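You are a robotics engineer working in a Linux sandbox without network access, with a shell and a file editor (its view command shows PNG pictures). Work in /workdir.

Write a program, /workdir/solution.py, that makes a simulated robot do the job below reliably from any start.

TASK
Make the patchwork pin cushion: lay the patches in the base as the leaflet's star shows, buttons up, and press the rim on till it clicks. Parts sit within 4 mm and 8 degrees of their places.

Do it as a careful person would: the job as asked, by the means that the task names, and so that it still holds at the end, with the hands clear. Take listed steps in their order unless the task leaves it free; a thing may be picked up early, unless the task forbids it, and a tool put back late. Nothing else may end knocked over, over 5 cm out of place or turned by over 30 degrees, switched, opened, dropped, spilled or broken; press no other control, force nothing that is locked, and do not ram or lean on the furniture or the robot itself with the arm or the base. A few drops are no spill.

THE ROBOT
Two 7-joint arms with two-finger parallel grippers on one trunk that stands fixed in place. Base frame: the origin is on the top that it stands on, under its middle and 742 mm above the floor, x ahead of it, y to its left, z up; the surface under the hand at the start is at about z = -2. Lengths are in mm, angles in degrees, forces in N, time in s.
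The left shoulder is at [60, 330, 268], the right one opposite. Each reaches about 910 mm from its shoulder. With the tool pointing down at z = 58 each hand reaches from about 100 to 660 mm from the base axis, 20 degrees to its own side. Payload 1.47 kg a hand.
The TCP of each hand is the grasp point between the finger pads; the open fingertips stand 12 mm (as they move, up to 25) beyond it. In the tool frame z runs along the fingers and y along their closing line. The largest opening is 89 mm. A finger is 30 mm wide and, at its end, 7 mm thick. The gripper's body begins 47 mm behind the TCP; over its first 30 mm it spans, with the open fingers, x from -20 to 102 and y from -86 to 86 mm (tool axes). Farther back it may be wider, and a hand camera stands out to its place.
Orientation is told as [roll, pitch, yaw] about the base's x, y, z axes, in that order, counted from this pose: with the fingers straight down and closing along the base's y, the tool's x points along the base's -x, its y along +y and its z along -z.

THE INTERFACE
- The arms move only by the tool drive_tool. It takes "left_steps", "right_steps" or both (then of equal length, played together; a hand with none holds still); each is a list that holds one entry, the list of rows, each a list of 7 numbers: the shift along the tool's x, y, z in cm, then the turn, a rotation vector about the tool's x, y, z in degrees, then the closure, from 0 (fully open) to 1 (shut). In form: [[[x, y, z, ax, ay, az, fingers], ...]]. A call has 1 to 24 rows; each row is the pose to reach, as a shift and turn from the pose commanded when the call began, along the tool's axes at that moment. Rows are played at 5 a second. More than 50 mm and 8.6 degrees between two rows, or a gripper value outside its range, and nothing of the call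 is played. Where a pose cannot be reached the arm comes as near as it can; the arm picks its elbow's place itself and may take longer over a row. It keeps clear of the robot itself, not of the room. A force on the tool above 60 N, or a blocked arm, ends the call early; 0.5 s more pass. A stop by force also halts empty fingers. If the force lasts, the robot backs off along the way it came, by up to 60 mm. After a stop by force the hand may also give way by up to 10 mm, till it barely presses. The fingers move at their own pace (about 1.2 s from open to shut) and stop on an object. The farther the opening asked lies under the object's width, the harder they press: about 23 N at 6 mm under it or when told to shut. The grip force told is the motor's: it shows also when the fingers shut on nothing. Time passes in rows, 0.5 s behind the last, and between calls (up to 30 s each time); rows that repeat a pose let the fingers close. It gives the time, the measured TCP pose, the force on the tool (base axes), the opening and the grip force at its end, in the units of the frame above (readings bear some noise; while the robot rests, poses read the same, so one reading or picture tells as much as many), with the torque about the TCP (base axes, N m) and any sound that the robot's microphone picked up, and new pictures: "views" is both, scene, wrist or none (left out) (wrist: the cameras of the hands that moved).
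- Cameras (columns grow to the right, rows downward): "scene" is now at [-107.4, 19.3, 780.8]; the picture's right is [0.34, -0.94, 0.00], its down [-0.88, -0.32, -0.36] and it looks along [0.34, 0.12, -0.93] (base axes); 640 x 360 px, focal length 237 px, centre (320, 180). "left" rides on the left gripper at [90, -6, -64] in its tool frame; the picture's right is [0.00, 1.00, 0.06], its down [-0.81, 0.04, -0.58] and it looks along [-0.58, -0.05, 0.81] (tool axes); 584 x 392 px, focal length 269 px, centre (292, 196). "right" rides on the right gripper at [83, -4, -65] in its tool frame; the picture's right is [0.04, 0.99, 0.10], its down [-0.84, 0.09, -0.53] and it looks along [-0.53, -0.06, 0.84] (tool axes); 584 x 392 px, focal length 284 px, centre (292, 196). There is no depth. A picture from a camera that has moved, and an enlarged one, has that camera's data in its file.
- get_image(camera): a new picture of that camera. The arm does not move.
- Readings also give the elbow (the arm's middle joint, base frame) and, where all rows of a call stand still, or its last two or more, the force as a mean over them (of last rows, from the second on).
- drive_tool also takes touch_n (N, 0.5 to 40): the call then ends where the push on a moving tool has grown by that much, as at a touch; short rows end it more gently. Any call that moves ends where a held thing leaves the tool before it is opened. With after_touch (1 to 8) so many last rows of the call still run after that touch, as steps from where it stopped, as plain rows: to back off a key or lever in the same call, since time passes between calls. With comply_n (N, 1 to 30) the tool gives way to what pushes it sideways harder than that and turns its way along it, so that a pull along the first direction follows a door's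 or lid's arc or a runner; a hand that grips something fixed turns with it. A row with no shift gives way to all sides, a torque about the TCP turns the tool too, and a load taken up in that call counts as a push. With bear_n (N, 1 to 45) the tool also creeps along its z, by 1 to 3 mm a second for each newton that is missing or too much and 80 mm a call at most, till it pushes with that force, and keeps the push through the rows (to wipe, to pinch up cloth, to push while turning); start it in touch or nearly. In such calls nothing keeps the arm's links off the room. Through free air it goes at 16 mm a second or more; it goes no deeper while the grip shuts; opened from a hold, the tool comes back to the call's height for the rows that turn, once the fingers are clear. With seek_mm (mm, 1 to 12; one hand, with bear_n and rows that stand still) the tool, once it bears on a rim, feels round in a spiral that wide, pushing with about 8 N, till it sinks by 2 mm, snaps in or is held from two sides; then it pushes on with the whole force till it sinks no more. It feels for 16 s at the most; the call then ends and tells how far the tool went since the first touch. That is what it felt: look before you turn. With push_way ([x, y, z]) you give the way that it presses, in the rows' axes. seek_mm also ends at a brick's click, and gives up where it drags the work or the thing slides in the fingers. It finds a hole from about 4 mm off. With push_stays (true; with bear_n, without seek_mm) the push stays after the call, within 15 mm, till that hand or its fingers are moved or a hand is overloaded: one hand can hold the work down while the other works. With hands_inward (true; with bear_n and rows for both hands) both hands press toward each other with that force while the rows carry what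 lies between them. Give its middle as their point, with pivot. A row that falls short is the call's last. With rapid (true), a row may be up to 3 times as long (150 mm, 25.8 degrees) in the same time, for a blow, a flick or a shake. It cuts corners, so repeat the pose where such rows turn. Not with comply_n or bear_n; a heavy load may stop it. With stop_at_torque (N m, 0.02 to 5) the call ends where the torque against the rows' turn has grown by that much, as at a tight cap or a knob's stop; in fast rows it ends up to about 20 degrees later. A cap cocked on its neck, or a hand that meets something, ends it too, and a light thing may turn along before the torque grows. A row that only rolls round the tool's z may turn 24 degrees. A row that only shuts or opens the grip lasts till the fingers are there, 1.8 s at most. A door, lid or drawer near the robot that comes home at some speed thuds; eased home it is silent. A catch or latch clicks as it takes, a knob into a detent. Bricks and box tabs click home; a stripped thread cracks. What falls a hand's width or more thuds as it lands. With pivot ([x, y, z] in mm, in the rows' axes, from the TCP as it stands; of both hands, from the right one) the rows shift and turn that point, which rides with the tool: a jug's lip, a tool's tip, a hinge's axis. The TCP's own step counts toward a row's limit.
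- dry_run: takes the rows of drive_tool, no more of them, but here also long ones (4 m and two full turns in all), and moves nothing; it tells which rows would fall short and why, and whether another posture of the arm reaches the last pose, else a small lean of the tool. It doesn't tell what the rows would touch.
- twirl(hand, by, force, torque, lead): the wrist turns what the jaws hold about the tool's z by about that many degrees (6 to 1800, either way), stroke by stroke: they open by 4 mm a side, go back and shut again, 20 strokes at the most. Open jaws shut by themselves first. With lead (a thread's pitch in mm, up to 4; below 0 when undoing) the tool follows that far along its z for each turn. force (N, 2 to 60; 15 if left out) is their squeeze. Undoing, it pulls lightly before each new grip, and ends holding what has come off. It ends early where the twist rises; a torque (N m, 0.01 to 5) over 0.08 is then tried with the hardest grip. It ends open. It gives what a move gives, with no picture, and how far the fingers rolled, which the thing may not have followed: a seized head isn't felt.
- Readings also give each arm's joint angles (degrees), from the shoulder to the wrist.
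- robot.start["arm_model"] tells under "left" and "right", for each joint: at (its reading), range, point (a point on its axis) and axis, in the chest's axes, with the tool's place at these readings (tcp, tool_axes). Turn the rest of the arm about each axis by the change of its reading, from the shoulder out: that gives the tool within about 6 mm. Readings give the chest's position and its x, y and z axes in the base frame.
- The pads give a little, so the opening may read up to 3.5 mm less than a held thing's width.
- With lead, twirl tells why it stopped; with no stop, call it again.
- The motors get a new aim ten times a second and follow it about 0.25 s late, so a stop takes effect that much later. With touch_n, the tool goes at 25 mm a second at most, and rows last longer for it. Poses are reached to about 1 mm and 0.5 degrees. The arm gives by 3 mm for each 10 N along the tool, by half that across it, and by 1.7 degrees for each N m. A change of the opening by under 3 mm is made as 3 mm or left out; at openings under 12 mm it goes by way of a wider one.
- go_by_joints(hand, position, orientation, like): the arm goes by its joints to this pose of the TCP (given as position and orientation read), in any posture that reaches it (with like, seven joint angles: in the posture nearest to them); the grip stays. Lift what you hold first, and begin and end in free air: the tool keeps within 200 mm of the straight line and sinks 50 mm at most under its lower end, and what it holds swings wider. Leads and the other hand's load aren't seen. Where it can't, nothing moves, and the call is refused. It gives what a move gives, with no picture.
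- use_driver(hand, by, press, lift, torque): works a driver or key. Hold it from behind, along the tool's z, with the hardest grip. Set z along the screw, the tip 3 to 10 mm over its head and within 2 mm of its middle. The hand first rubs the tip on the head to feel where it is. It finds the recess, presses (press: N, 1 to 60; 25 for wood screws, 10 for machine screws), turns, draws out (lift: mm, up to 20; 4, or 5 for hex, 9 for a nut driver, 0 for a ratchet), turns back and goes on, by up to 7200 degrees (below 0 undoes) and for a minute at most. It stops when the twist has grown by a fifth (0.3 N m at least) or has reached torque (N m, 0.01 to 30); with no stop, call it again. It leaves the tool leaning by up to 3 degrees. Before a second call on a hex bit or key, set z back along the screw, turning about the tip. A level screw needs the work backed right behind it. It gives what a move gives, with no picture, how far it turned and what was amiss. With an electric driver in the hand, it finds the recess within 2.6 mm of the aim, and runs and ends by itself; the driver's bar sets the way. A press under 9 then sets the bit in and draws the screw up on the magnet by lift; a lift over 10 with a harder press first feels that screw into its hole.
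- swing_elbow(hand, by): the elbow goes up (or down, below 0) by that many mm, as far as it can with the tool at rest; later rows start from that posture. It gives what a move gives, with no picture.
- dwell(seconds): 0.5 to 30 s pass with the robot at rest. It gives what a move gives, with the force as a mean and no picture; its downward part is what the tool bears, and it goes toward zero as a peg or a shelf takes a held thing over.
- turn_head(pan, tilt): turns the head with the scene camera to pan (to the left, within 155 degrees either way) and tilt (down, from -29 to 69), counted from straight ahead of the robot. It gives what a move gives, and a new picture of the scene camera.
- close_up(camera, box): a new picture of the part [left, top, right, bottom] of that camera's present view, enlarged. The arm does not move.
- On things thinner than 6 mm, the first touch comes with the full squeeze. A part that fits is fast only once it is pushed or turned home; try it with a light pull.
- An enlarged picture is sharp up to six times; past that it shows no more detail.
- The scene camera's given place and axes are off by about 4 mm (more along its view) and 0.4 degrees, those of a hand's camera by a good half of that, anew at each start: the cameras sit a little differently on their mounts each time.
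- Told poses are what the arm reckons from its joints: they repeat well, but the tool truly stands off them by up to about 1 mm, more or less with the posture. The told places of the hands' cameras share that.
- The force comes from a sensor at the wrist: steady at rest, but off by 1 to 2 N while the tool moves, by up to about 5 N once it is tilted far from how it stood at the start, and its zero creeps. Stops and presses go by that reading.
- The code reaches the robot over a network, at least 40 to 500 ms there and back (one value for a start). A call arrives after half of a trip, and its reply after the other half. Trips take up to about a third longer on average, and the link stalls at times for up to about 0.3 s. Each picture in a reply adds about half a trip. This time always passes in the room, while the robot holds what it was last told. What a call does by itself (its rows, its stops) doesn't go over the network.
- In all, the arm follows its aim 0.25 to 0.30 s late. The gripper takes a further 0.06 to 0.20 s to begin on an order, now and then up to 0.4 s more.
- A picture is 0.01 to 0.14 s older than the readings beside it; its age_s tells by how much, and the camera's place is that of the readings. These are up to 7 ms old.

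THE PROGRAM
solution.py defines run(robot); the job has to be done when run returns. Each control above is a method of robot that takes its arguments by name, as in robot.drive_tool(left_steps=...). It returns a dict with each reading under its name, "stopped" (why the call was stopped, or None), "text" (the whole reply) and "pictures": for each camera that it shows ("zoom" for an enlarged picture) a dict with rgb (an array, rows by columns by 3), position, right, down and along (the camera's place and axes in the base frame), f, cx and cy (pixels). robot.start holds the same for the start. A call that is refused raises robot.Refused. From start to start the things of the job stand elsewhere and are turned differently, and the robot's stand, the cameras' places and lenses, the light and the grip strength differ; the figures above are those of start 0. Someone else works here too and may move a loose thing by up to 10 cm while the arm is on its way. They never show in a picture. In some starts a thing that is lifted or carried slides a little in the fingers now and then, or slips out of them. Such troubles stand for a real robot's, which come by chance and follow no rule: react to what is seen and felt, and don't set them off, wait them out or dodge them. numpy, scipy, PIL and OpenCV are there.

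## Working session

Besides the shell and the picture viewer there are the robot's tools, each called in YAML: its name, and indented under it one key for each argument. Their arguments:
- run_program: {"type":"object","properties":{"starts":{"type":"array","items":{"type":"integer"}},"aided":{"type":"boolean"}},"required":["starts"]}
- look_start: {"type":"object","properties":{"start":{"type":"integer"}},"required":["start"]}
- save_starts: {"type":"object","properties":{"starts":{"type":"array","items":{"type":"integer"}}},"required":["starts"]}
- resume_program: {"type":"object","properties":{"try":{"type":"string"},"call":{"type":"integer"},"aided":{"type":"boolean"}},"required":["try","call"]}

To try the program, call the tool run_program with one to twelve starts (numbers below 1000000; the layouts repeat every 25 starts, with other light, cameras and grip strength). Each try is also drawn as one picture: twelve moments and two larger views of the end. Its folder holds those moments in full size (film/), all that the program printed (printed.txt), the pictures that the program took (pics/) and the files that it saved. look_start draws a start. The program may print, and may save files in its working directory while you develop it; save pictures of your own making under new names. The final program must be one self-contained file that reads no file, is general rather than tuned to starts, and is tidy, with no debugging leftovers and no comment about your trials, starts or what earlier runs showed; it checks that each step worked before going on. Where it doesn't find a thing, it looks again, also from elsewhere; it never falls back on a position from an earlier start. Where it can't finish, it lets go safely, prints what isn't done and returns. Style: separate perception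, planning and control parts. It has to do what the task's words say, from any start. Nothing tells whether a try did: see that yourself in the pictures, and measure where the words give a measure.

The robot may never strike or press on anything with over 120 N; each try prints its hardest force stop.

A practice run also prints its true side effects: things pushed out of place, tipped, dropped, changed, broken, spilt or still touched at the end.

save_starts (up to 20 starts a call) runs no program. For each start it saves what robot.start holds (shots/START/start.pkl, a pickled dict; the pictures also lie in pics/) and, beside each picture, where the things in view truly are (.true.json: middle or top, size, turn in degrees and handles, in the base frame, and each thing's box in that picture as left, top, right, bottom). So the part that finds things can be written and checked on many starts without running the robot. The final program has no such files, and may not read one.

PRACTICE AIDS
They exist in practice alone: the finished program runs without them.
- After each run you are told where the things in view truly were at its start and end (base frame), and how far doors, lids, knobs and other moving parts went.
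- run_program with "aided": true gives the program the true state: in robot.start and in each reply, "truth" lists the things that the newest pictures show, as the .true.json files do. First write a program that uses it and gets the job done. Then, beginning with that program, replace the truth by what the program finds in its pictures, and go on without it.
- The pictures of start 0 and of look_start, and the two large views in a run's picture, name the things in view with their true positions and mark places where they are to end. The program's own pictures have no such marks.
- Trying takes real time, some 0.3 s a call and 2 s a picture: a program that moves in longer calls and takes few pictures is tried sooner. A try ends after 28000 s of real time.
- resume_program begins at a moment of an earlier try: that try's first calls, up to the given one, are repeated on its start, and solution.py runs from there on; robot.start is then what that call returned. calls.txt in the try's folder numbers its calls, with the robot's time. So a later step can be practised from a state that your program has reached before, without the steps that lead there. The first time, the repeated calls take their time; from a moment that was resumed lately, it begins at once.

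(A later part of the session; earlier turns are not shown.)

```bash
cd /workdir && cat src/60_job.py src/70_run.py
```

```text
@dataclass(eq=False)
class Load:
    """A part in a hand; hold is the tool's pose in the part's frame."""
    arm: Arm
    part: Part
    hold: Pose

    @property
    def pose(self):
        return self.arm.pose @ self.hold.inverse()

    @property
    def points(self):
        return load_points(self.part.shape, self.hold)


def surroundings(pose, radius):
    return pose.out(np.concatenate([at_height(circle(radius), z) for z in (0.0, BUTTON_TOP)]))


class Worker:
    """The robot's skills: getting about, looking, picking up, putting down and pressing."""

    def __init__(self, robot):
        self.link, self.scene, self.load = Link(robot), Scene(), None
        self.arms = {hand: Arm(self.link, hand) for hand in HANDS}
        self.planner = Planner({hand: arm.kinematics for hand, arm in self.arms.items()}, self.scene)
        self.busy = set(HANDS)
        self.random = np.random.default_rng(0)

    @property
    def joints(self):
        return {hand: arm.joints for hand, arm in self.arms.items()}

    def go(self, arm, posture, pose):
        points = self.load.points if self.load and self.load.arm is arm else np.zeros((0, 3))
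        postures = self.planner.route(arm.hand, self.joints, posture, points)
        if postures is None:
            raise Setback(f"the {arm.hand} arm has no free way")
        arm.follow(postures, pose)

    def park(self, hands=HANDS):
        """Till the leaflet is found the shoulders stay as they are: they swing below its top."""
        for arm in (self.arms[hand] for hand in hands if hand in self.busy):
            posture = parked(arm.joints, arm.joints[0] if self.scene.leaflet is None else 25.0)
            self.go(arm, posture, arm.kinematics.tool(posture))
            if self.scene.leaflet is not None:
                self.busy.discard(arm.hand)

    def visit(self, visits):
        """Makes the first of the visits that proves possible, and gives it."""
        trouble = Setback("the place is out of reach")
        for visit in visits[:5]:
            try:
                self.park([hand for hand in HANDS if hand != visit.hand])
                self.busy.add(visit.hand)
                self.go(self.arms[visit.hand], visit.posture, visit.pose)
                return visit
            except Slip:
                raise
            except Setback as setback:
                TRACE('visit failed', setback, visit.posture)
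                trouble = setback
                self.planner.shunned.append((visit.hand, visit.posture))
        raise trouble

    def get_ready(self):
        for arm in self.arms.values():
            arm.calibrate(arm.lens)
            arm.asked = WIDEST if arm.camera_error is None else AJAR
            arm.move(arm.aim.raised(max(0.0, 345.0 - arm.aim.p[2])), step=25.0)
            for _ in range(3):
                if arm.camera_error is None:
                    arm.move(arm.aim.spun(25.0))
                    arm.calibrate(arm.look())
            if arm.camera_error is None:
                arm.camera_error = np.zeros(3)
            arm.set_opening(AJAR)

    def survey(self):
        """Looks over the whole table with the head's camera, the arms out of its way."""
        scene = self.scene
        self.park(sorted(HANDS, key=lambda hand: -abs(self.arms[hand].pose.p[1])))
        view = View.of(self.link.call("turn_head", pan=0.0, tilt=62.0)["pictures"]["scene"])
        view = view.behind(arm.bulk() for arm in self.arms.values())
        if scene.leaflet_doubt:
            rough = find_leaflet(view, scene.table).pose
            zoom = self.link.close_up("scene", view, rough.out(1.15 * SHAPES["leaflet"].edges))
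            scene.leaflet = fit_edges(zoom, SHAPES["leaflet"], rough, (7, 7, 6, 0, 0, 2)).pose
        view = view.behind(scene.fixtures())
        frames = find_parts(view, ("base", "rim"), scene.table + BOARD, scene.spots.reshape(-1, 3))
        areas = [surroundings(frame.pose, 170.0) for frame in frames[:3]]
        areas += [at_height(list(itertools.product(xs, ys)), 10.0)
                  for xs in ((-130, 290), (190, 630), (530, 1040)) for ys in ((-620, 60), (-60, 620))]
        for area in areas:
            scene.take_in(self.link.close_up("scene", view, area))
        TRACE('survey', scene.leaflet, scene.missing())

    def look_out(self):
        """Looks with a hand's camera where missing parts are likeliest."""
        spot = self.scene.next_spot()
        visits = self.planner.looks(self.joints, spot, self.random.uniform(260.0, 320.0),
                                    self.random.uniform(0.0, 30.0))
        if visits:
            arm = self.arms[self.visit(visits).hand]
            view = self.obstructed(arm.look(surroundings(Pose.flat(spot, 0.0), 170.0)), arm)
            self.scene.take_in(view)
            self.scene.take_in_strays(view)
        TRACE('look_out', spot, len(visits), self.scene.missing())

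    def look_at_leaflet(self):
        """Measures the leaflet with a hand's camera, so that the arms can work close beside it."""
        scene = self.scene
        visit = self.visit(self.planner.looks(self.joints, scene.leaflet.out((0.0, -30.0, 200.0)), 330.0))
        view = self.arms[visit.hand].look().behind(arm.bulk(5) for arm in self.arms.values())
        starts = scene.leaflet.out(level_grid((-8.0, 9.0), (-24.0, 25.0), 8.0, 0.0).reshape(-1, 3))
        fit = best([fit_edges(view, SHAPES["leaflet"], Pose(start, scene.leaflet.R), (5, 5, 0, 0, 0, 1.2))
                    for start in at_height(starts, scene.table)])
        TRACE('leaflet', scene.leaflet, fit)
        if fit.score > 0.5:
            scene.leaflet, scene.leaflet_doubt = fit.pose, 0.0

    def obstructed(self, view, arm):
        others = [other.bulk() for other in self.arms.values() if other is not arm]
        return view.behind(self.scene.fixtures() + others)

    def search(self, kinds, looks):
        """Looks about till all parts of these kinds are known, or the looks are used up."""
        for count in range(looks):
            if not set(kinds) & set(self.scene.missing()):
                return
            if self.scene.first("base") is None or count % 4 == 3:
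                self.survey()
            else:
                self.look_out()

    def inspect(self, arm, part):
        """Measures a part from close by and gives the view; if it is not there, it counts as lost."""
        area = surroundings(part.pose, part.shape.radius + (25.0 if part.score == CERTAIN else 38.0))
        view = self.obstructed(arm.look(area), arm)
        fit = self.scene.measure_loose(view, part, area)
        TRACE('inspect', part.kind, part.pose, fit)
        if fit.score < 0.45:
            self.scene.refute(part)
            raise Setback(f"{part.name} is not where it was seen")
        part.pose, part.score = part.shape.alike(fit.pose, part.pose), CERTAIN
        return view

    def close_in(self, arm, part, grip, view):
        """Brings the fingers round a part; they feel for a patch's top to be sure of its height."""
        for _ in range(2):
            at = part.pose @ grip.tool
            slant = 1.0 / -at.R[2, 2]
            arm.move(at.backed(18.0 * slant))
            if part.kind not in STAR:
                if not arm.feel(at) or arm.pose.p[2] < at.p[2] + 2.5:
                    return
                break
            try:
                touched = arm.feel(at.backed(-(BOARD + 4.0) * slant))
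            except Shortfall:
                if abs(arm.pose.p[2] - at.p[2]) < 2.0:
                    return
                raise
            rise = arm.pose.p[2] + TIP_GAP - at.p[2]
            TRACE('pick touch', touched, rise, 180-grip.tool.tilt)
            if not touched or rise > BOARD + 2.0:
                break
            if abs(rise) < 2.5:
                return arm.move(at.raised(max(rise, 0.0)))
            arm.move(at.backed(18.0 * slant))
            part.pose = fit_on_level(view, part.shape, part.pose, part.pose.p[2] + rise).pose
        arm.move(grip.approach(part.pose))
        raise Setback(f"the fingers did not come down on {part.name} as they should")

    def grasp(self, part, transfers):
        """Takes hold of a part by one of the transfers, and gives that transfer."""
        visit = self.visit([transfer.pick for transfer in transfers])
        transfer = next(transfer for transfer in transfers if transfer.pick is visit)
        arm, grip = self.arms[visit.hand], transfer.grip
        arm.set_opening(AJAR if part.kind in STAR else BAR_WIDTH + 12.0)
        view = self.inspect(arm, part)
        above = grip.approach(part.pose)
        shift, swing = above.gap(visit.pose)
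        if shift > 22.0 or swing > 14.0:
            raise Setback(f"{part.name} lies otherwise than planned for")
        self.close_in(arm, part, grip, view)
        arm.set_opening(PINCH if part.shape is TRIANGLE else GRIP)
        hold = part.pose.inverse() @ arm.pose
        across = hold.R[:, 1]  # the fingers draw the part to their middle
        self.load = Load(arm, part, hold.moved(across * (across @ (grip.tool.p - hold.p))))
        TRACE('gripped', arm.opening, arm.reading('grip_force'), self.load.pose)
        return transfer

    def pick(self, part, transfers):
        """Picks a part up by one of the transfers, and gives that transfer's targets."""
        transfer = self.grasp(part, transfers)
        self.scene.take(part)
        self.load.arm.lift(PATCH_TOP)
        self.load.arm.move(transfer.grip.approach(part.pose))
        return transfer.targets

    def nudge(self, part, goal):
        """Slides a laid patch to a pose by its button; one that rides high counts as loose."""
        self.grasp(part, self.planner.transfers(self.joints, part, [goal], True))
        if self.load.pose.p[2] < goal.p[2] + 3.5:
            self.slide(part.shape.alike(goal, part.pose))
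        else:
            part.place = None
        self.release()

    def check_load(self):
        """Squeezes the load to feel whether it is still there; if not, it counts as dropped."""
        load = self.load
        load.arm.set_opening(GRIP)
        load.arm.play([load.arm.aim] * 3)
        if load.arm.opening < GRIP + 2.0:
            self.load, load.part.pose = None, load.pose
            self.scene.drop(load.part)
            load.arm.set_opening(AJAR)
            raise Setback(f"{load.part.name} slipped out of the fingers")

    def measure_load(self):
        """Finds how the held patch sits in the fingers now."""
        load, tool, shape = self.load, self.load.arm.pose, self.load.part.shape
        view = load.arm.look(surroundings(load.pose, shape.radius + 8.0))
        fit = fit_edges(view, shape, load.pose, (5, 1.5, 0, 0, 0, 8), turn(2, tool.yaw))
        TRACE('load', fit, load.pose.inverse() @ fit.pose)
        if fit.score < 0.33 or colour_share(view, load.part.kind, fit.pose) < 0.3:
            raise Setback(f"{load.part.name} is not seen clearly in the fingers")
        load.hold = fit.pose.inverse() @ tool

    def measure_base(self, arm, leeway):
        """Finds the base anew with a hand's camera, and gives the view."""
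        scene, base = self.scene, self.scene.first("base")
        view = arm.look(base.pose.out((1.05 + leeway / RIM_HALF) * base.shape.edges))
        held = [Part(self.load.part.kind, self.load.pose)] if self.load else []
        clear = view.behind(solid for part in scene.laid() + held for solid in part.bulk())
        fit = scene.measure_base(clear, leeway)
        TRACE('base', fit, base.pose.inverse() @ fit.pose)
        if fit.score < 0.48:
            scene.lose(base)
            raise Setback("the base is not where it was seen")
        scene.move_base(fit.pose)
        return view

    def overlook(self):
        """Brings a hand's camera over the base, and gives that arm."""
        base = self.scene.first("base")
        if base is None:
            raise Setback("the base is nowhere to be seen")
        return self.arms[self.visit(self.planner.looks(self.joints, base.pose.p + WALL_TOP * UP, 250.0)).hand]

    def look_at_base(self):
        return self.measure_base(self.overlook(), 25.0)

    def deliver(self, targets):
        """Carries the load till it hovers over one of the targets, and gives that one's index."""
        load = self.load
        visit = self.visit(self.planner.deliveries(load.arm.hand, self.joints, load.part.shape,
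                                                   load.hold, targets))
        return visit.index

    def lower(self, target, height, below=6.0):
        """Lowers the load onto a target from some height; gives how far above it it touched."""
        arm, hold = self.load.arm, self.load.hold
        arm.move((target @ hold).raised(height))
        arm.feel((target @ hold).raised(-below), step=1.5)
        TRACE('lower', target.inverse() @ self.load.pose, arm.reading('wrist_force'))
        return self.load.pose.p[2] - target.p[2]

    def slide(self, target):
        """Slides the load, which is down, level to a target."""
        arm = self.load.arm
        goal = target @ self.load.hold
        arm.move(Pose(at_height(goal.p, arm.aim.p[2] + 0.5), goal.R), step=2.0)
        TRACE('slid', target.inverse() @ self.load.pose, arm.reading('wrist_force'))

    def release(self):
        load, self.load = self.load, None
        load.part.pose = load.pose
        load.arm.set_opening(load.arm.opening + 9.0 if load.part.kind == "rim" else AJAR)
        load.arm.move(load.arm.aim.raised(LIFT))

    def put_aside(self, targets):
        """Puts the load down on the board or the table."""
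        self.load.part.place = None
        target = targets[self.deliver(targets)]
        if self.lower(target, 34.0, BOARD + 5.0) > 18.0:
            self.scene.blocked.append(Part(self.load.part.kind, target))
            raise Setback("a spot that looked bare is not")
        self.release()

    def put_down_here(self):
        """Lowers the load onto whatever is under it."""
        pose = self.load.pose
        height = pose.p[2] - self.scene.table
        self.lower(pose.raised(-height), height)
        self.release()

    def spread(self):
        """Puts the fingertips into the star's middle and edges the red triangles out."""
        base = self.scene.base
        tools = [base @ Pose.tool((BASE_FLOOR + 7.5 + FINGER_TIP) * UP, yaw) for yaw in SIDES]
        visit = self.visit(self.planner.descents(self.joints, tools))
        arm = self.arms[visit.hand]
        arm.set_opening(RAKE)
        self.measure_base(arm, 6.0)
        tool = self.scene.base @ base.inverse() @ tools[visit.index]
        arm.move(tool.raised(24.0))
        if arm.feel(tool, step=2.2):
            raise Setback("something lies in the middle of the star")
        reach = MIDDLE_GAP - np.array([FINGER_HALF, arm.opening / 2 + FINGER_THICKNESS, 0.0])
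        arm.move(tool)
        for way in direction(np.array([0.0, 180.0, 90.0, 270.0])):
            arm.move(tool, tool.moved(tool.R @ (reach * way)), step=3.5)
            TRACE('spread', tool.into(arm.pose.p), arm.reading('wrist_force'))
        arm.move(tool, step=5.0)
        arm.move(tool.raised(LIFT))
        for part in self.scene.all("red"):
            part.pose = self.scene.base @ part.place.home

    def shove(self, side, overhang):
        """Pushes the rim in from one of the base's sides till it meets the wall."""
        visit = self.visit(self.planner.shoves(self.joints, side, overhang))
        arm, start = self.arms[visit.hand], visit.pose.raised(-LIFT)
        arm.set_opening(AJAR)
        arm.move(start.raised(RIM_TOP + 14.0))
        if arm.feel(start, step=3.0) and arm.pose.p[2] > start.p[2] + 6.0:
            raise Setback("the fingers did not come down beside the rim")
        arm.feel(arm.aim.moved(-(RUN_UP + overhang + 4.0) * self.scene.base.R @ direction(side)))
        TRACE('shove', side, overhang, self.scene.base.into(arm.pose.p), arm.reading('wrist_force'))
        arm.move(start.raised(2.0), visit.pose)

    def drive_both(self, rises, **options):
        """Takes both hands together through these heights over where they are."""
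        for arm in self.arms.values():
            options.update(arm.rows([arm.aim.raised(rise) for rise in rises]))
        self.link.call("drive_tool", **options)
        for arm in self.arms.values():
            arm.aim = arm.pose

    def press(self):
        """Presses the rim down evenly with both hands, harder and harder till it clicks."""
        pair = next(iter(self.planner.presses(self.joints)), None)
        if pair is None:
            raise Setback("the hands cannot both reach the rim")
        first, second = sorted(pair, key=lambda visit: visit.hand not in self.busy)
        self.planner.shunned += [(visit.hand, visit.posture) for visit in pair]
        self.visit([first])
        self.busy.add(second.hand)
        self.go(self.arms[second.hand], second.posture, second.pose)
        for visit in pair:
            arm, tool = self.arms[visit.hand], visit.pose.raised(-LIFT)
            arm.set_opening(SHUT)
            arm.move(tool.raised(18.0))
            if not arm.feel(tool.raised(-6.0)) or arm.pose.p[2] > tool.p[2] + 6.0:
                raise Setback("the rim is not felt where it should lie")
            TRACE('press touch', arm.hand, self.scene.base.into(tool.p), arm.pose.p[2] - tool.p[2])
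        for force in (15.0, 26.0, 38.0):
            self.drive_both(np.zeros(12), bear_n=force)
            TRACE('press', force, *[arm.reading('wrist_force') for arm in self.arms.values()], self.link.clicked)
            if self.link.clicked:
                break
        self.drive_both(np.linspace(6.0, LIFT + 20.0, 12))


NEAT = (3.9, 7.0)  # how far from home, shifted and turned, a patch of the full star may be seen


class Job:
    """The leaflet's steps, each checked and tried again if need be."""

    def __init__(self, robot):
        self.worker = Worker(robot)
        self.scene, self.planner = self.worker.scene, self.worker.planner
        self.middle_is_open = self.finished = False
        self.star_is_checked = True
        self.nudged, self.presses = [], 0

    def ways_aside(self, part):
        """The transfers that take a part in any way and put it on a bare spot in easy reach."""
        worker, scene = self.worker, self.scene
        if scene.leaflet_doubt and scene.behind_leaflet(part.pose.p):
            worker.look_at_leaflet()
        spots = [pose for pose in scene.resting_poses(part) if part.kind == "rim" or self.planner.handy(pose.p)]
        return self.planner.transfers(worker.joints, part, spots, False)

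    def fetch(self, part):
        """Brings a part over a free place; gives that place and how the part is turned there.

        A patch that cannot well be taken in a way fit for that is first moved to a handier spot.
        """
        worker, base, free = self.worker, self.scene.base, self.scene.free_places(part.kind)
        homes = [base @ place.home for place in free]
        transfers = self.planner.transfers(worker.joints, part, homes, True)
        if part.kind in STAR and least_cost(transfers) > AWKWARD:
            detours = self.ways_aside(part)
            if least_cost(detours) + REGRIP < least_cost(transfers):
                worker.put_aside(worker.pick(part, detours))
            transfers = self.planner.transfers(worker.joints, part, homes, True)
        if not transfers:
            self.scene.refute(part)
        targets = worker.pick(part, transfers)
        index = worker.deliver(targets)
        return free[index * len(free) // len(targets)], base.inverse() @ targets[index]

    def insert_patch(self, place, home):
        """Lowers the hovering patch into its place; where it catches, it is tried a little aside."""
        worker, scene, load = self.worker, self.scene, self.worker.load
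        worker.measure_load()
        worker.measure_base(load.arm, 6.0)
        for aside in at_height([(0.0, 0.0), *circle(1.5, 6)[[0, 3, 1, 4, 2, 5]]], 0.0):
            entry = home.moved(place.entry + aside)
            over = (scene.base @ entry @ load.hold).raised(PATCH_TOP + 6.0)
            load.arm.move(over.raised(max(load.arm.aim.p[2] - over.p[2], 0.0)), over)
            worker.measure_load()
            worker.measure_base(load.arm, 2.0)
            if -5.0 < worker.lower(scene.base @ entry, PATCH_TOP + 4.0) < 4.0:
                if place.snug.any():
                    worker.slide(scene.base @ home.moved(place.snug))
                return
            load.arm.move(load.arm.aim.raised(5.0))
        self.middle_is_open = self.star_is_checked = False
        raise Setback(f"{load.part.name} does not go into its place")

    def set_rim_down(self, home):
        """Sets the hovering rim on the wall a little aside, so that one corner dips over its edge."""
        worker, scene, load = self.worker, self.scene, self.worker.load
        worker.measure_base(load.arm, 7.0)
        aside = RIM_ASIDE * self.planner.handy_corner(worker.joints)
        target = scene.base @ Pose(at_height(aside, WALL_TOP), home.R)
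        load.arm.move((target @ load.hold).raised(40.0))
        worker.link.clicked = False
        if worker.lower(target, 20.0, 3.0) > 7.0:
            self.star_is_checked = False
            raise Setback("the rim does not come down on the wall")

    def lay(self, kind):
        worker, scene = self.worker, self.scene
        worker.search([kind], 2 if scene.loose(kind) else 4)
        if not scene.loose(kind):
            raise Setback(f"{name(kind)} is nowhere to be seen")
        part = min(scene.loose(kind), key=lambda part: apart(part.pose.p, scene.base.p))
        place, home = self.fetch(part)
        arm = worker.load.arm
        if kind in STAR:
            self.insert_patch(place, home)
        else:
            self.set_rim_down(home)
        worker.release()
        part.place = place
        if kind in STAR:
            self.check([part], worker.measure_base(arm, 3.0))

    def lies_well(self, part, view):
        """Measures a laid patch; gives None if it is not seen."""
        fit = self.scene.measure_laid(view, part)
        if fit.score < 0.3:
            return None
        part.pose = fit.pose
        distance, angle = part.pose.gap(self.scene.due_pose(part))
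        leeway = (5.0, 8.0) if self.scene.free_places("yellow") else NEAT
        return distance < leeway[0] and angle < leeway[1]

    def check(self, parts, view):
        """Sees that laid patches lie in their places; what does not is put right."""
        worker, scene = self.worker, self.scene
        doubted = [part for part in parts if not self.lies_well(part, view)]
        if doubted:
            view = worker.look_at_base()
        for part, verdict in [(part, self.lies_well(part, view)) for part in doubted]:
            if verdict is None:
                scene.drop(part)
                raise Setback(f"{part.name} is not seen in its place")
            if not verdict and part not in self.nudged:
                self.nudged.append(part)
                worker.nudge(part, scene.due_pose(part))

    def seat_rim(self):
        """Shoves the rim from where it hangs over till it drops round the wall."""
        worker, scene, rim = self.worker, self.scene, self.scene.first("rim")
        for _ in range(7):
            worker.inspect(worker.overlook(), rim)
            lie = scene.base.inverse() @ rim.pose
            TRACE('rim lies', lie)
            if lie.tilt < 1.9 and lie.p[2] < RIM_SEAT + 6.0:
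                return scene.move_base(Pose.flat(at_height(rim.pose.p, scene.base.p[2]), rim.pose.yaw))
            side = max(SIDES, key=lambda side: direction(side) @ (lie.p + 150.0 * lie.R[:, 2]))
            if abs(direction(side) @ lie.p) > 14.0:
                break
            worker.shove(side, max(direction(side) @ lie.p, 2.0))
        rim.place = None
        raise Setback("the rim does not go over the wall")

    def fasten_rim(self):
        """Presses the rim till it clicks; if that fails again and again, it has to come off."""
        self.worker.press()
        self.presses += 1
        self.finished = self.worker.link.clicked
        if not self.finished:
            if self.presses % 3 == 0:
                self.scene.first("rim").place = None
            raise Setback("the rim does not click")

    def step(self):
        """Does the next thing that is left to do."""
        worker, scene = self.worker, self.scene
        worker.search([part.kind for part in scene.dropped], 2)
        kind = next((kind for kind in PLACES if scene.free_places(kind)), None)
        if scene.base is None or scene.first("base") is None:
            self.star_is_checked = not scene.laid()
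            worker.search(KIT, 4)
            worker.look_at_base()
        elif scene.intruder():
            self.middle_is_open = self.star_is_checked = False
            worker.put_aside(worker.pick(scene.intruder(), self.ways_aside(scene.intruder())))
        elif not self.star_is_checked:
            self.check([part for part in scene.laid() if part.kind in STAR], worker.look_at_base())
            self.star_is_checked = True
        elif kind == "yellow" and not self.middle_is_open:
            self.star_is_checked = False
            worker.spread()
            self.middle_is_open = self.star_is_checked = True
        elif kind is not None:
            self.lay(kind)
            self.star_is_checked = kind == "rim" or any(map(scene.free_places, STAR))
        else:
            self.seat_rim()
            self.fasten_rim()

    def clear_hands(self):
        """Lifts the hands clear and puts down what they hold."""
        worker = self.worker
        if worker.load:
            worker.check_load()
        for arm in worker.arms.values():
            lacking = self.scene.table + 115.0 - arm.aim.p[2]
            if lacking > 5.0:
                arm.lift(lacking)
        if worker.load:
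            worker.put_aside(self.scene.resting_poses(worker.load.part))

    def work(self):
        """Goes on till the job is done or too much has gone wrong."""
        self.worker.get_ready()
        in_a_row = in_all = 0
        while not self.finished and in_a_row < 10 and in_all < 45:
            try:
                if in_a_row:
                    self.clear_hands()
                self.step()
                in_a_row = 0
                self.planner.shunned.clear()
            except Setback as setback:
                print(f"Setback: {setback}")
                in_a_row, in_all = in_a_row + 1, in_all + 1
                if isinstance(setback, Shortfall):
                    self.planner.shunned.append((setback.hand, setback.posture))

    def withdraw(self):
        """Empties the hands and parks the arms."""
        for attempt in range(4):
            try:
                if attempt > 1 and self.worker.load:
                    self.worker.put_down_here()
                self.clear_hands()
                TRACE('final', self.finished and self.worker.overlook().look() and 0)
                return self.worker.park()
            except Setback as setback:
                print(f"Setback: {setback}")

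    def report(self):
        if self.finished:
            return "The pin cushion is made."
        left = [f"{len(self.scene.free_places(kind))} x {kind}" for kind in PLACES if self.scene.free_places(kind)]
        return f"Not done: the rim has not clicked; parts not laid: {', '.join(left) or 'none'}."


def run(robot):
    job = Job(robot)
    job.work()
    job.withdraw()
    print(job.report())
```

resume_program:
  try: "040_start103"
  call: 324
  aided: true

```text
start 103: the program ran to its end; ended at 788 s after 145 calls; force stops 0; side effects: none; picture: runs/045_start103/film.png
truly, at the start (base frame, mm): square patch middle [478.0, 212.0, 17.0], turned -90.0 degrees; square patch middle [290.0, 396.0, 17.0], turned -100.0 degrees; square patch middle [486.0, 296.0, 17.0], turned -91.0 degrees; square patch middle [70.0, -204.0, 9.0], turned -11.0 degrees; square patch middle [390.0, 386.0, 17.0], turned -99.0 degrees; three-cornered patch middle [279.0, 323.0, 13.0], turned -92.0 degrees; three-cornered patch middle [237.0, -65.0, 13.0], turned -94.0 degrees; three-cornered patch middle [489.0, 383.0, 13.0], turned -99.0 degrees; three-cornered patch middle [378.0, 313.0, 13.0], turned -91.0 degrees; three-cornered patch middle [276.0, 228.0, 13.0], turned 80.0 degrees; three-cornered patch middle [-36.0, -216.0, 5.0], turned -56.0 degrees; three-cornered patch middle [381.0, 218.0, 13.0], turned 82.0 degrees; three-cornered patch middle [475.0, 121.0, 13.0], turned 88.0 degrees; cushion rim middle [398.0, -276.0, 14.0], turned 11.0 degrees; weighted cushion base middle [318.0, 72.0, 15.0], turned -96.0 degrees; brown project board middle [363.0, 68.0, 0.0], turned -96.0 degrees
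truly, at the end (base frame, mm): square patch middle [318.0, 71.0, 27.0], turned -96.0 degrees; square patch middle [275.0, 126.0, 27.0], turned -6.0 degrees; square patch middle [372.0, 116.0, 27.0], turned -96.0 degrees; square patch middle [264.0, 29.0, 27.0], turned -96.0 degrees; square patch middle [362.0, 19.0, 27.0], turned 174.0 degrees; three-cornered patch middle [315.0, 116.0, 23.0], turned -6.0 degrees; three-cornered patch middle [362.0, 75.0, 23.0], turned -96.0 degrees; three-cornered patch middle [275.0, 71.0, 23.0], turned 84.0 degrees; three-cornered patch middle [321.0, 28.0, 23.0], turned 174.0 degrees; three-cornered patch middle [369.0, 60.0, 23.0], turned 83.0 degrees; three-cornered patch middle [264.0, 83.0, 23.0], turned -96.0 degrees; three-cornered patch middle [306.0, 20.0, 23.0], turned -5.0 degrees; three-cornered patch middle [330.0, 125.0, 23.0], turned 174.0 degrees; cushion rim middle [318.0, 72.0, 24.0], turned -96.0 degrees
Setback: dropped
Setback: the rim slipped out of the fingers
Setback: dropped
Setback: the rim slipped out of the fingers
Setback: dropped
Setback: the rim slipped out of the fingers
The pin cushion is made.
```

resume_program:
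  try: "040_start107"
  call: 307
  aided: true

```text
start 107: the program ran to its end; ended at 736 s after 151 calls; force stops 0; side effects: none; picture: runs/046_start107/film.png
truly, at the start (base frame, mm): square patch middle [407.0, -120.0, 19.0], turned 90.0 degrees; square patch middle [595.0, -305.0, 19.0], turned 80.0 degrees; square patch middle [399.0, -205.0, 19.0], turned 89.0 degrees; square patch middle [887.0, 229.0, 11.0], turned -53.0 degrees; square patch middle [496.0, -295.0, 19.0], turned 81.0 degrees; three-cornered patch middle [606.0, -231.0, 15.0], turned 88.0 degrees; three-cornered patch middle [648.0, 157.0, 15.0], turned 86.0 degrees; three-cornered patch middle [396.0, -291.0, 15.0], turned 81.0 degrees; three-cornered patch middle [507.0, -221.0, 15.0], turned 89.0 degrees; three-cornered patch middle [680.0, -121.0, 7.0], turned 126.0 degrees; three-cornered patch middle [770.0, 274.0, 7.0], turned -74.0 degrees; three-cornered patch middle [504.0, -126.0, 15.0], turned -98.0 degrees; three-cornered patch middle [410.0, -29.0, 15.0], turned -92.0 degrees; cushion rim middle [478.0, 371.0, 15.0], turned -93.0 degrees; pin cushion leaflet middle [240.0, -73.0, 131.0], turned 85.0 degrees; brown project board middle [522.0, 24.0, 2.0], turned 84.0 degrees
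truly, at the end (base frame, mm): square patch middle [569.0, 20.0, 29.0], turned 84.0 degrees; square patch middle [524.0, 73.0, 29.0], turned 84.0 degrees; square patch middle [612.0, -34.0, 29.0], turned 84.0 degrees; square patch middle [621.0, 63.0, 29.0], turned 174.0 degrees; square patch middle [514.0, -24.0, 29.0], turned 84.0 degrees; three-cornered patch middle [611.0, 22.0, 25.0], turned -96.0 degrees; three-cornered patch middle [565.0, 63.0, 25.0], turned -6.0 degrees; three-cornered patch middle [570.0, -24.0, 25.0], turned 174.0 degrees; three-cornered patch middle [523.0, 17.0, 25.0], turned 84.0 degrees; three-cornered patch middle [622.0, 8.0, 25.0], turned 85.0 degrees; three-cornered patch middle [580.0, 72.0, 25.0], turned 173.0 degrees; three-cornered patch middle [514.0, 32.0, 25.0], turned -96.0 degrees; three-cornered patch middle [555.0, -33.0, 25.0], turned -6.0 degrees; cushion rim middle [568.0, 20.0, 26.0], turned -6.0 degrees
Setback: the rim lies otherwise than planned for
Setback: dropped
Setback: the rim slipped out of the fingers
Setback: dropped
Setback: the rim slipped out of the fingers
Setback: the rim lies otherwise than planned for
Setback: dropped
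Setback: the rim slipped out of the fingers
The pin cushion is made.
```

resume_program:
  try: "040_start114"
  call: 320
  aided: true

```text
start 114: the program ran to its end; ended at 708 s after 149 calls; force stops 0; side effects: none; picture: runs/047_start114/film.png
truly, at the start (base frame, mm): square patch middle [347.0, -117.0, 16.0], turned 28.0 degrees; square patch middle [675.0, -431.0, 16.0], turned 100.0 degrees; square patch middle [457.0, -404.0, 16.0], turned 109.0 degrees; square patch middle [519.0, 261.0, 10.0], turned 141.0 degrees; square patch middle [578.0, -456.0, 16.0], turned 101.0 degrees; three-cornered patch middle [660.0, -358.0, 12.0], turned 108.0 degrees; three-cornered patch middle [566.0, 20.0, 12.0], turned 106.0 degrees; three-cornered patch middle [484.0, -487.0, 12.0], turned 101.0 degrees; three-cornered patch middle [564.0, -383.0, 12.0], turned 109.0 degrees; three-cornered patch middle [631.0, -268.0, 12.0], turned -80.0 degrees; three-cornered patch middle [631.0, 222.0, 4.0], turned 140.0 degrees; three-cornered patch middle [528.0, -295.0, 12.0], turned -78.0 degrees; three-cornered patch middle [407.0, -236.0, 12.0], turned -72.0 degrees; cushion rim middle [353.0, 80.0, 13.0], turned 129.0 degrees; pin cushion leaflet middle [243.0, -314.0, 128.0], turned 104.0 degrees; brown project board middle [494.0, -147.0, -1.0], turned 104.0 degrees
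truly, at the end (base frame, mm): square patch middle [539.0, -136.0, 26.0], turned 14.0 degrees; square patch middle [573.0, -77.0, 26.0], turned 104.0 degrees; square patch middle [503.0, -196.0, 26.0], turned 104.0 degrees; square patch middle [479.0, -101.0, 26.0], turned 104.0 degrees; square patch middle [597.0, -171.0, 26.0], turned 105.0 degrees; three-cornered patch middle [578.0, -119.0, 22.0], turned -75.0 degrees; three-cornered patch middle [521.0, -97.0, 22.0], turned 15.0 degrees; three-cornered patch middle [555.0, -176.0, 22.0], turned -165.0 degrees; three-cornered patch middle [498.0, -153.0, 22.0], turned 105.0 degrees; three-cornered patch middle [544.0, -191.0, 22.0], turned 14.0 degrees; three-cornered patch middle [592.0, -127.0, 22.0], turned 104.0 degrees; three-cornered patch middle [484.0, -142.0, 22.0], turned -76.0 degrees; three-cornered patch middle [532.0, -82.0, 22.0], turned -165.0 degrees; cushion rim middle [538.0, -136.0, 23.0], turned -76.0 degrees
Setback: dropped
Setback: the rim slipped out of the fingers
Setback: dropped
Setback: the rim slipped out of the fingers
Setback: the rim lies otherwise than planned for
Setback: dropped
Setback: the rim slipped out of the fingers
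The pin cushion is made.
```

```bash
cd /workdir && cat src/00_head.py src/10_geom.py src/12_solid.py src/15_parts.py src/17_robot.py src/20_view.py
```

```text
"""Makes the patchwork pin cushion: lays thirteen patches as a star and presses the rim on.

Lengths are in mm, angles in degrees, places in the robot's base frame.
"""
import itertools
from dataclasses import dataclass, field, replace

import cv2
import numpy as np
from scipy import ndimage
from scipy.spatial import ConvexHull
from scipy.spatial.distance import cdist
from scipy.spatial.transform import Rotation


# ---------------------------------------------------------------------------------------------
# Geometry
# ---------------------------------------------------------------------------------------------

HANDS = ("left", "right")
SIDES = (0.0, 90.0, 180.0, 270.0)
UP = np.array([0.0, 0.0, 1.0])
TOOL_DOWN = np.diag([-1.0, 1.0, -1.0])


def turn(axis, degrees):
    """Rotation matrices about a base axis (0, 1 or 2) for one angle or an array of angles."""
    a = np.radians(degrees)
    i, j = (axis + 1) % 3, (axis + 2) % 3
    m = np.zeros(np.shape(a) + (3, 3))
    m[..., axis, axis] = 1.0
    m[..., i, i] = m[..., j, j] = np.cos(a)
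    m[..., j, i], m[..., i, j] = np.sin(a), -np.sin(a)
    return m


def from_rotvec(degrees):
    return Rotation.from_rotvec(degrees, degrees=True).as_matrix()


def to_rotvec(matrix):
    return Rotation.from_matrix(matrix).as_rotvec(degrees=True)


def wrap(degrees, period=360.0):
    return (degrees + period / 2) % period - period / 2


def heading(vector):
    return float(np.degrees(np.arctan2(vector[1], vector[0])))


def direction(degrees):
    return turn(2, degrees)[..., 0]


def length(vectors):
    return np.linalg.norm(vectors, axis=-1)


def unit(vectors):
    return vectors / np.maximum(length(vectors), 1e-9)[..., None]


def apart(a, b):
    """Level distance between two places."""
    return length(np.asarray(a)[..., :2] - np.asarray(b)[..., :2])


def at_height(places, z):
    """The given places (two or three coordinates each) at the height z."""
    flat = np.asarray(places, float)[..., :2]
    return np.concatenate([flat, np.broadcast_to(z, flat.shape[:-1])[..., None]], axis=-1)


@dataclass(frozen=True, eq=False)
class Pose:
    """A place p and axes R (as columns)."""
    p: np.ndarray
    R: np.ndarray

    @staticmethod
    def flat(place, yaw):
        return Pose(np.array(place, float), turn(2, yaw))

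    @staticmethod
    def tool(place, yaw, pitch=0.0):
        """A tool pose with a level closing line; a positive pitch raises the camera's side."""
        return Pose(np.array(place, float), turn(2, yaw) @ turn(1, pitch) @ TOOL_DOWN)

    def __matmul__(self, other):
        return Pose(self.p + self.R @ other.p, self.R @ other.R)

    def inverse(self):
        return Pose(-self.R.T @ self.p, self.R.T)

    def out(self, points):
        """Points of this frame in the frame around it."""
        return np.asarray(points, float) @ self.R.T + self.p

    def into(self, points):
        return (np.asarray(points, float) - self.p) @ self.R

    def moved(self, shift):
        return Pose(self.p + shift, self.R)

    def raised(self, by):
        return self.moved(by * UP)

    def backed(self, by):
        """Drawn back along its own z."""
        return self.moved(-by * self.R[:, 2])

    def spun(self, degrees):
        """Turned about its own z."""
        return Pose(self.p, self.R @ turn(2, degrees))

    def towards(self, other, share):
        swing = to_rotvec(self.R.T @ other.R)
        return Pose(self.p + share * (other.p - self.p), self.R @ from_rotvec(share * swing))

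    def gap(self, other):
        """Distance and angle to another pose."""
        return float(length(other.p - self.p)), float(length(to_rotvec(self.R.T @ other.R)))

    @property
    def yaw(self):
        return wrap(heading(self.R[:, 1]) - 90.0)

    @property
    def tilt(self):
        return float(np.degrees(np.arccos(np.clip(self.R[2, 2], -1, 1))))



@dataclass(frozen=True, eq=False)
class Solid:
    """A convex body: the points x with normals @ x <= reach."""
    normals: np.ndarray
    reach: np.ndarray

    @staticmethod
    def around(points):
        planes = np.unique(ConvexHull(points).equations.round(5), axis=0)
        return Solid(planes[:, :3], -planes[:, 3])

    @staticmethod
    def box(xs, ys, zs):
        return Solid(np.vstack([np.eye(3), -np.eye(3)]),
                     np.array([max(xs), max(ys), max(zs), -min(xs), -min(ys), -min(zs)], float))

    def placed(self, pose):
        normals = self.normals @ pose.R.T
        return Solid(normals, self.reach + normals @ pose.p)

    def grown(self, by):
        return Solid(self.normals, self.reach + by)

    def holds(self, points):
        return (points @ self.normals.T <= self.reach).all(axis=-1)

    def hides(self, points, eye):
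        """Which points have this body between them and the eye."""
        slack = self.reach - eye @ self.normals.T
        rate = (points - eye) @ self.normals.T
        rate = np.where(np.abs(rate) < 1e-9, 1e-9, rate)
        share = slack / rate
        enters = np.where(rate < 0, share, 0.0).max(axis=-1)
        leaves = np.where(rate > 0, share, 1.0).min(axis=-1)
        return enters < leaves


@dataclass(frozen=True, eq=False)
class Balls:
    """A body made of spheres."""
    middles: np.ndarray
    radii: np.ndarray

    def hides(self, points, eye):
        rays, offsets = points - eye, self.middles - eye
        along = unit(rays) @ offsets.T
        nearest = np.clip(along, 0.0, length(rays)[..., None])
        return (length(offsets) ** 2 + nearest * (nearest - 2 * along) < self.radii ** 2).any(-1)

    def distance(self, points):
        gaps = cdist(points.reshape(-1, 3), self.middles) - self.radii
        return gaps.min(axis=1).reshape(points.shape[:-1])


@dataclass(frozen=True, eq=False)
class Block:
    """A box given by the pose of its middle and its half sizes."""
    pose: Pose
    half: tuple

    def distance(self, points):
        return length(np.maximum(np.abs(self.pose.into(points)) - self.half, 0.0))

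    def hides(self, points, eye):
        return Solid.box(*((-h, h) for h in self.half)).placed(self.pose).hides(points, eye)


def hidden(points, eye, bodies):
    covered = np.zeros(np.shape(points - eye)[:-1], bool)
    for body in bodies:
        covered |= body.hides(points, eye)
    return covered


def cut_line(a, b, pitch, trim=0.0):
    """A line as an array (n, 2, 3) of short pieces, leaving out `trim` at both ends."""
    a, b = np.asarray(a, float), np.asarray(b, float)
    inset = trim * unit(b - a)
    count = max(1, round((length(b - a) - 2 * trim) / pitch))
    stops = np.linspace(a + inset, b - inset, count + 1)
    return np.stack([stops[:-1], stops[1:]], axis=1)


def cut_loop(corners, z, pitch, trim=0.0):
    """The sides of a level polygon as short pieces; sides too short to trim are left out."""
    corners = at_height(corners, z)
    sides = zip(corners, np.roll(corners, -1, axis=0))
    return np.concatenate([cut_line(a, b, pitch, trim) for a, b in sides if length(b - a) > 4 * trim])


# ---------------------------------------------------------------------------------------------
# The kit
# ---------------------------------------------------------------------------------------------

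BOARD = 8.0         # thickness of the project board
PATCH_TOP = 14.0    # heights over a part's own underside
BUTTON_TOP = 26.0
BASE_FLOOR = 10.0
WALL_TOP = 22.0
RIM_TOP = 20.0
RIM_SEAT = 10.0     # the seated rim's underside over the base's
BUTTON_WIDTH = 14.0
BAR_WIDTH = 21.5    # of the rim's four bars
BAR_MIDDLE = 80.0   # from the rim's middle
RIM_HALF = 90.5


@dataclass(frozen=True, eq=False)
class Shape:
    """The look of a part in its own frame, whose origin is on its underside."""
    edges: np.ndarray        # short pieces (n, 2, 3) of its edges
    bulk: tuple              # the solids that it is made of
    period: float = 360.0    # the turn after which it looks the same
    plan: np.ndarray = None  # longer pieces of its level top outline
    face: np.ndarray = None  # points that show its colour

    def outline(self, eye):
        return self.edges[~hidden(self.edges.mean(axis=1), eye, self.bulk)]

    def only(self, chosen):
        return replace(self, edges=self.edges[chosen])

    def alike(self, pose, model):
        """Of the poses that look the same as `pose`, the one turned most like the model."""
        spin = wrap(model.yaw - pose.yaw)
        return pose.spun(spin - wrap(spin, self.period))

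    @property
    def radius(self):
        return float(length(self.edges[..., :2]).max())

    @property
    def core(self):
        """A radius that lies wholly inside the outline."""
        return 0.5 * self.radius * (0.75 if self.period > 90.0 else 1.3)


def square(half):
    return half * np.array([[1.0, 1.0], [-1.0, 1.0], [-1.0, -1.0], [1.0, -1.0]])


def circle(radius, count=12):
    return radius * direction(np.arange(count) * 360.0 / count)[:, :2]


def leans(step, rings):
    """Turns that tip a level thing every way, by 0, 1, ... `rings` times `step` degrees."""
    tips = [np.zeros((1, 2))] + [circle(step * ring, 6 * ring) for ring in range(1, rings + 1)]
    return from_rotvec(at_height(np.concatenate(tips), 0.0))


def frame_bars(inner, outer, heights):
    bar = Solid.box((inner, outer), (-outer, outer), heights).grown(-0.3)
    return tuple(bar.placed(Pose.flat(np.zeros(3), yaw)) for yaw in (0, 90, 180, 270))


def patch_shape(corners, period):
    """A padded prism with its button over the origin."""
    button = circle(BUTTON_WIDTH / 2 * 1.02)
    edges = [cut_loop(corners, 12.0, 6.5, 1.5), cut_loop(corners, 2.4, 6.5, 1.5),
             cut_loop(button, 23.4, 9.0), cut_loop(circle(4.7, 8), BUTTON_TOP, 9.0)]
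    body = Solid.around(np.concatenate([at_height(0.99 * corners, z) for z in (0.0, 11.9)]))
    knob = Solid.around(np.concatenate([at_height(button, z) for z in (12.0, 23.2)]))
    face = cut_loop(0.8 * corners, PATCH_TOP, 3.0)[:, 0]
    return Shape(np.concatenate(edges), (body, knob), period, cut_loop(corners, 12.0, 18.0, 2.0), face)


def base_shape():
    loops = ((90.5, 9.3), (82.5, 21.8), (73.0, 21.8), (73.0, BASE_FLOOR))
    edges = np.concatenate([cut_loop(square(half), z, 20.0, 4.0) for half, z in loops])
    plan = np.concatenate([cut_loop(square(half), 18.0, 28.0, 4.0) for half in (90.0, 73.0)])
    return Shape(edges, frame_bars(73.0, 82.5, (0.0, 21.8)), 90.0, plan,
                 cut_loop(square(78.0), WALL_TOP, 10.0)[:, 0])


def rim_shape():
    loops = ((90.5, 19.7), (69.3, 19.7))
    edges = np.concatenate([cut_loop(square(half), z, 16.0, 3.0) for half, z in loops])
    plan = np.concatenate([cut_loop(square(half), 18.0, 28.0, 4.0) for half, _ in loops])
    bulk = frame_bars(69.3, 90.5, (12.0, 19.7)) + frame_bars(83.0, 90.5, (0.0, 19.7))
    return Shape(edges, bulk, 90.0, plan, cut_loop(square(BAR_MIDDLE), RIM_TOP, 10.0)[:, 0])


SHEET = Pose(np.array([0.0, -95.0, 4.0]), turn(0, 59.7))  # in the leaflet's frame; z is its front


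def leaflet_print():
    """Points on the leaflet's front, and how far each lies in its title or one of its pictures."""
    x, y = np.mgrid[-203:210:14, 4:300:14].reshape(2, -1)
    across = np.abs(wrap(x - 50.0, 100.0))
    up = np.minimum(np.abs(y - 191.0) + 3.0, np.abs(y - 64.0) - 3.0)
    title = (np.abs(y - 284.0) < 10.0) & (np.abs(x + 20.0) < 177.0)
    ink = np.clip((43.0 - np.maximum(across, up)) / 12.0, 0.0, 1.0) + 0.8 * title
    return SHEET.out(np.stack([x, y, np.zeros_like(x)], axis=1)), ink


def leaflet_shape():
    """A sheet that faces -y and leans on two ribs over a foot plate."""
    sheet = SHEET.out([[-210, 0, 0], [210, 0, 0], [210, 301, 0], [-210, 301, 0]])
    lines = list(zip(sheet, np.roll(sheet, -1, axis=0))) + [((-210, 96, 2), (210, 96, 2))]
    for side in (-1, 1):
        lines += [((210 * side, -95, 2), (210 * side, 96, 2)),
                  ((124 * side, 89, 3), (124 * side, 27, 210))]
    edges = np.concatenate([cut_line(a, b, 50.0, 5.0) for a, b in lines])
    slab = Solid.around(np.concatenate([sheet + 2 * UP, sheet - 2 * UP])).grown(-0.5)
    return Shape(edges, (slab,))


SQUARE = patch_shape(np.concatenate([[[23.6, -21.1], [23.6, 21.1]] @ turn(2, yaw)[:2, :2].T
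                                     for yaw in (0, 90, 180, 270)]), 90.0)
# A triangle's x points from its button to its long side.
TRIANGLE = patch_shape(np.array([[13.5, -27.5], [13.5, 27.5], [10.7, 30.3], [-18.0, 1.6],
                                 [-18.0, -1.6], [10.7, -30.3]]), 360.0)
SHAPES = {"blue": SQUARE, "yellow": SQUARE, "red": TRIANGLE, "cream": TRIANGLE,
          "base": base_shape(), "rim": rim_shape(), "leaflet": leaflet_shape()}


# Laid among others, a patch shows only its top.
LAID = {kind: shape.only(shape.edges[:, 0, 2] > 10.0) for kind, shape in SHAPES.items()}


@dataclass(frozen=True, eq=False)
class Place:
    """A part's place in the base's frame.

    The part is let down where it has most room and then slid out of the way of the next ones.
    """
    home: Pose
    entry: np.ndarray  # shifts from home
    snug: np.ndarray


def places(count, home, yaw=0.0, entry=(0.0, 0.0), snug=(0.0, 0.0), z=BASE_FLOOR):
    """A place and its copies round the base's middle."""
    quarters = [Pose.flat(np.zeros(3), 90.0 * i) for i in range(count)]
    return [Place(quarter @ Pose.flat((*home, z), yaw), *quarter.out(at_height([entry, snug], 0.0)))
            for quarter in quarters]


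# The leaflet's star, in the leaflet's order.
STAR = {"blue": places(4, (48.0, 48.0), 0.0, (-3.0, -3.0), (1.0, 1.0)),
        "red": places(4, (-9.9, 38.1), 45.0, (1.6, 1.9), (-0.5, -4.6)),
        "cream": places(4, (9.9, 57.9), 225.0, (-1.0, -1.4), (0.6, 1.0)),
        "yellow": places(1, (0.0, 0.0))}
PLACES = {**STAR, "rim": places(1, (0.0, 0.0), z=RIM_SEAT + 1.0)}
KIT = {"base": 1, **{kind: len(its_places) for kind, its_places in PLACES.items()}}
MIDDLE_GAP = 25.4  # how far from the middle the red triangles must lie to let the last patch in


def name(kind):
    return f"a {kind} patch" if kind in STAR else f"the {kind}"


@dataclass(eq=False)
class Part:
    """A part as last seen; it has a place once it lies in the cushion."""
    kind: str
    pose: Pose
    score: float = 1.0
    place: Place = None

    @property
    def shape(self):
        return SHAPES[self.kind]

    @property
    def name(self):
        return name(self.kind)

    def bulk(self):
        return [solid.placed(self.pose).grown(1.0) for solid in self.shape.bulk]


# ---------------------------------------------------------------------------------------------
# The robot's own measures
# ---------------------------------------------------------------------------------------------

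WIDEST = 88.7
FINGER_TIP = 25.2  # how far the nearly shut fingers stand beyond the TCP
FINGER_HALF = 15.0
FINGER_THICKNESS = 7.0
FINGERTIPS = np.array(list(itertools.product(range(-15, 16, 5), (-19, -12, 12, 19), (12.0, FINGER_TIP))))
HAND_CAMERA = np.array([86.0, -5.0, -65.0])
CLEAR_SIGHT = np.array([-0.38, 0.0, 0.925])  # a hand camera's line of sight past the fingers
POST = (Balls(np.array([[0.0, 0.0, 10.0]]), np.array([54.0])),
        Block(Pose.flat((-20, 0, 90), 0), (102, 28, 22)),
        Block(Pose.flat((-100, 0, 130), 0), (40, 38, 35)),
        Block(Pose(np.array([-92.0, 0.0, 420.0]), turn(1, -12.7)), (22, 20, 350)))
HEAD = Block(Pose.flat((-140, 0, 780), 0), (80, 80, 70))


def finger_end(opening):
    """How far the fingers are seen to stand beyond the TCP; they swing on 55 mm links."""
    return np.sqrt(55.0 ** 2 - ((opening - 17.0) / 2) ** 2) - 32.03


def finger_shape(opening):
    """The fingers' outline as their own camera sees it, in the tool's frame."""
    lines = (((16.0, 7.27, -1.0), (16.0, 7.27, -15.0), 5.0), ((16.0, 3.0, 0.0), (16.0, 6.5, 0.0), 1.8),
             ((11.0, 0.0, 0.5), (-11.0, 0.0, 0.5), 7.0), ((-13.8, 0.0, -3.5), (-13.8, 0.0, -27.5), 8.0),
             ((11.0, 12.06, -20.0), (11.0, 12.06, -34.0), 7.0))
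    one = np.concatenate([cut_line(*line) for line in lines]) + [0.0, opening / 2, finger_end(opening)]
    return Shape(np.concatenate([one, one * [1, -1, 1]]), ())


def finger_bulk(tool, opening):
    """Solids round the fingers and their links."""
    profiles = (((-0.5, 1.0), (8.0, 1.0), (8.0, -45.0), (-0.5, -45.0)),
                ((0.0, -17.0), (13.0, -17.0), (17.0, -48.0), (0.0, -48.0)),
                ((0.0, -45.0), (17.0, -45.0), (55.0, -85.0), (0.0, -85.0)))
    return [Solid.around(tool.out([(x, side * (opening / 2 + y), finger_end(opening) + z)
                                   for x in (-15.5, 16.5) for y, z in profile]))
            for profile in profiles for side in (-1, 1)]


# ---------------------------------------------------------------------------------------------
# Perception
# ---------------------------------------------------------------------------------------------

@dataclass(frozen=True, eq=False)
class View:
    """A picture, its camera, and the bodies known to stand in its way."""
    rgb: np.ndarray
    camera: Pose
    f: float
    centre: np.ndarray
    blockers: tuple = ()

    @staticmethod
    def of(picture):
        axes = np.column_stack([picture[name] for name in ("right", "down", "along")])
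        return View(np.asarray(picture["rgb"], np.float32),
                    Pose(np.asarray(picture["position"], float), axes),
                    float(picture["f"]), np.array([picture["cx"], picture["cy"]], float))

    @property
    def size(self):
        return np.array(self.rgb.shape[1::-1], float)

    def behind(self, bodies):
        return replace(self, blockers=self.blockers + tuple(bodies))

    def project(self, points):
        local = self.camera.into(points)
        return self.centre + self.f * local[..., :2] / np.maximum(local[..., 2:], 1.0)

    def shows(self, points):
        pixels = self.project(points)
        inside = ((pixels > 2.0) & (pixels < self.size - 2.0)).all(axis=-1)
        return inside & ~hidden(points, self.camera.p, self.blockers)

    def pixel_size(self, points):
        return np.maximum(self.camera.into(points)[..., 2], 1.0) / self.f

    def cells(self, pixels):
        """The rows and columns in which pixel positions lie."""
        columns, rows = np.moveaxis(np.clip(pixels, 0, self.size - 1).astype(int), -1, 0)
        return rows, columns

    def sample(self, pixels):
        grid = np.clip(pixels - 0.5, -1e4, 1e4).astype(np.float32).reshape(len(pixels), -1, 2)
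        colours = cv2.remap(self.rgb, grid, None, cv2.INTER_LINEAR, borderMode=cv2.BORDER_REPLICATE)
        return colours.reshape(pixels.shape[:-1] + (3,))

    def colour(self, points):
        """The usual colour at those of the points that are in sight."""
        shown = points[self.shows(points)]
        return np.median(self.sample(self.project(shown)), axis=0) if len(shown) else np.zeros(3)

    def box(self, points):
        """The part of the picture that holds these points."""
        pixels = self.project(points).reshape(-1, 2)
        low = np.clip(np.floor(pixels.min(axis=0)), 0, self.size - 40)
        high = np.clip(np.ceil(pixels.max(axis=0)), low + 40, self.size)
        return [int(v) for v in (*low, *high)]
```

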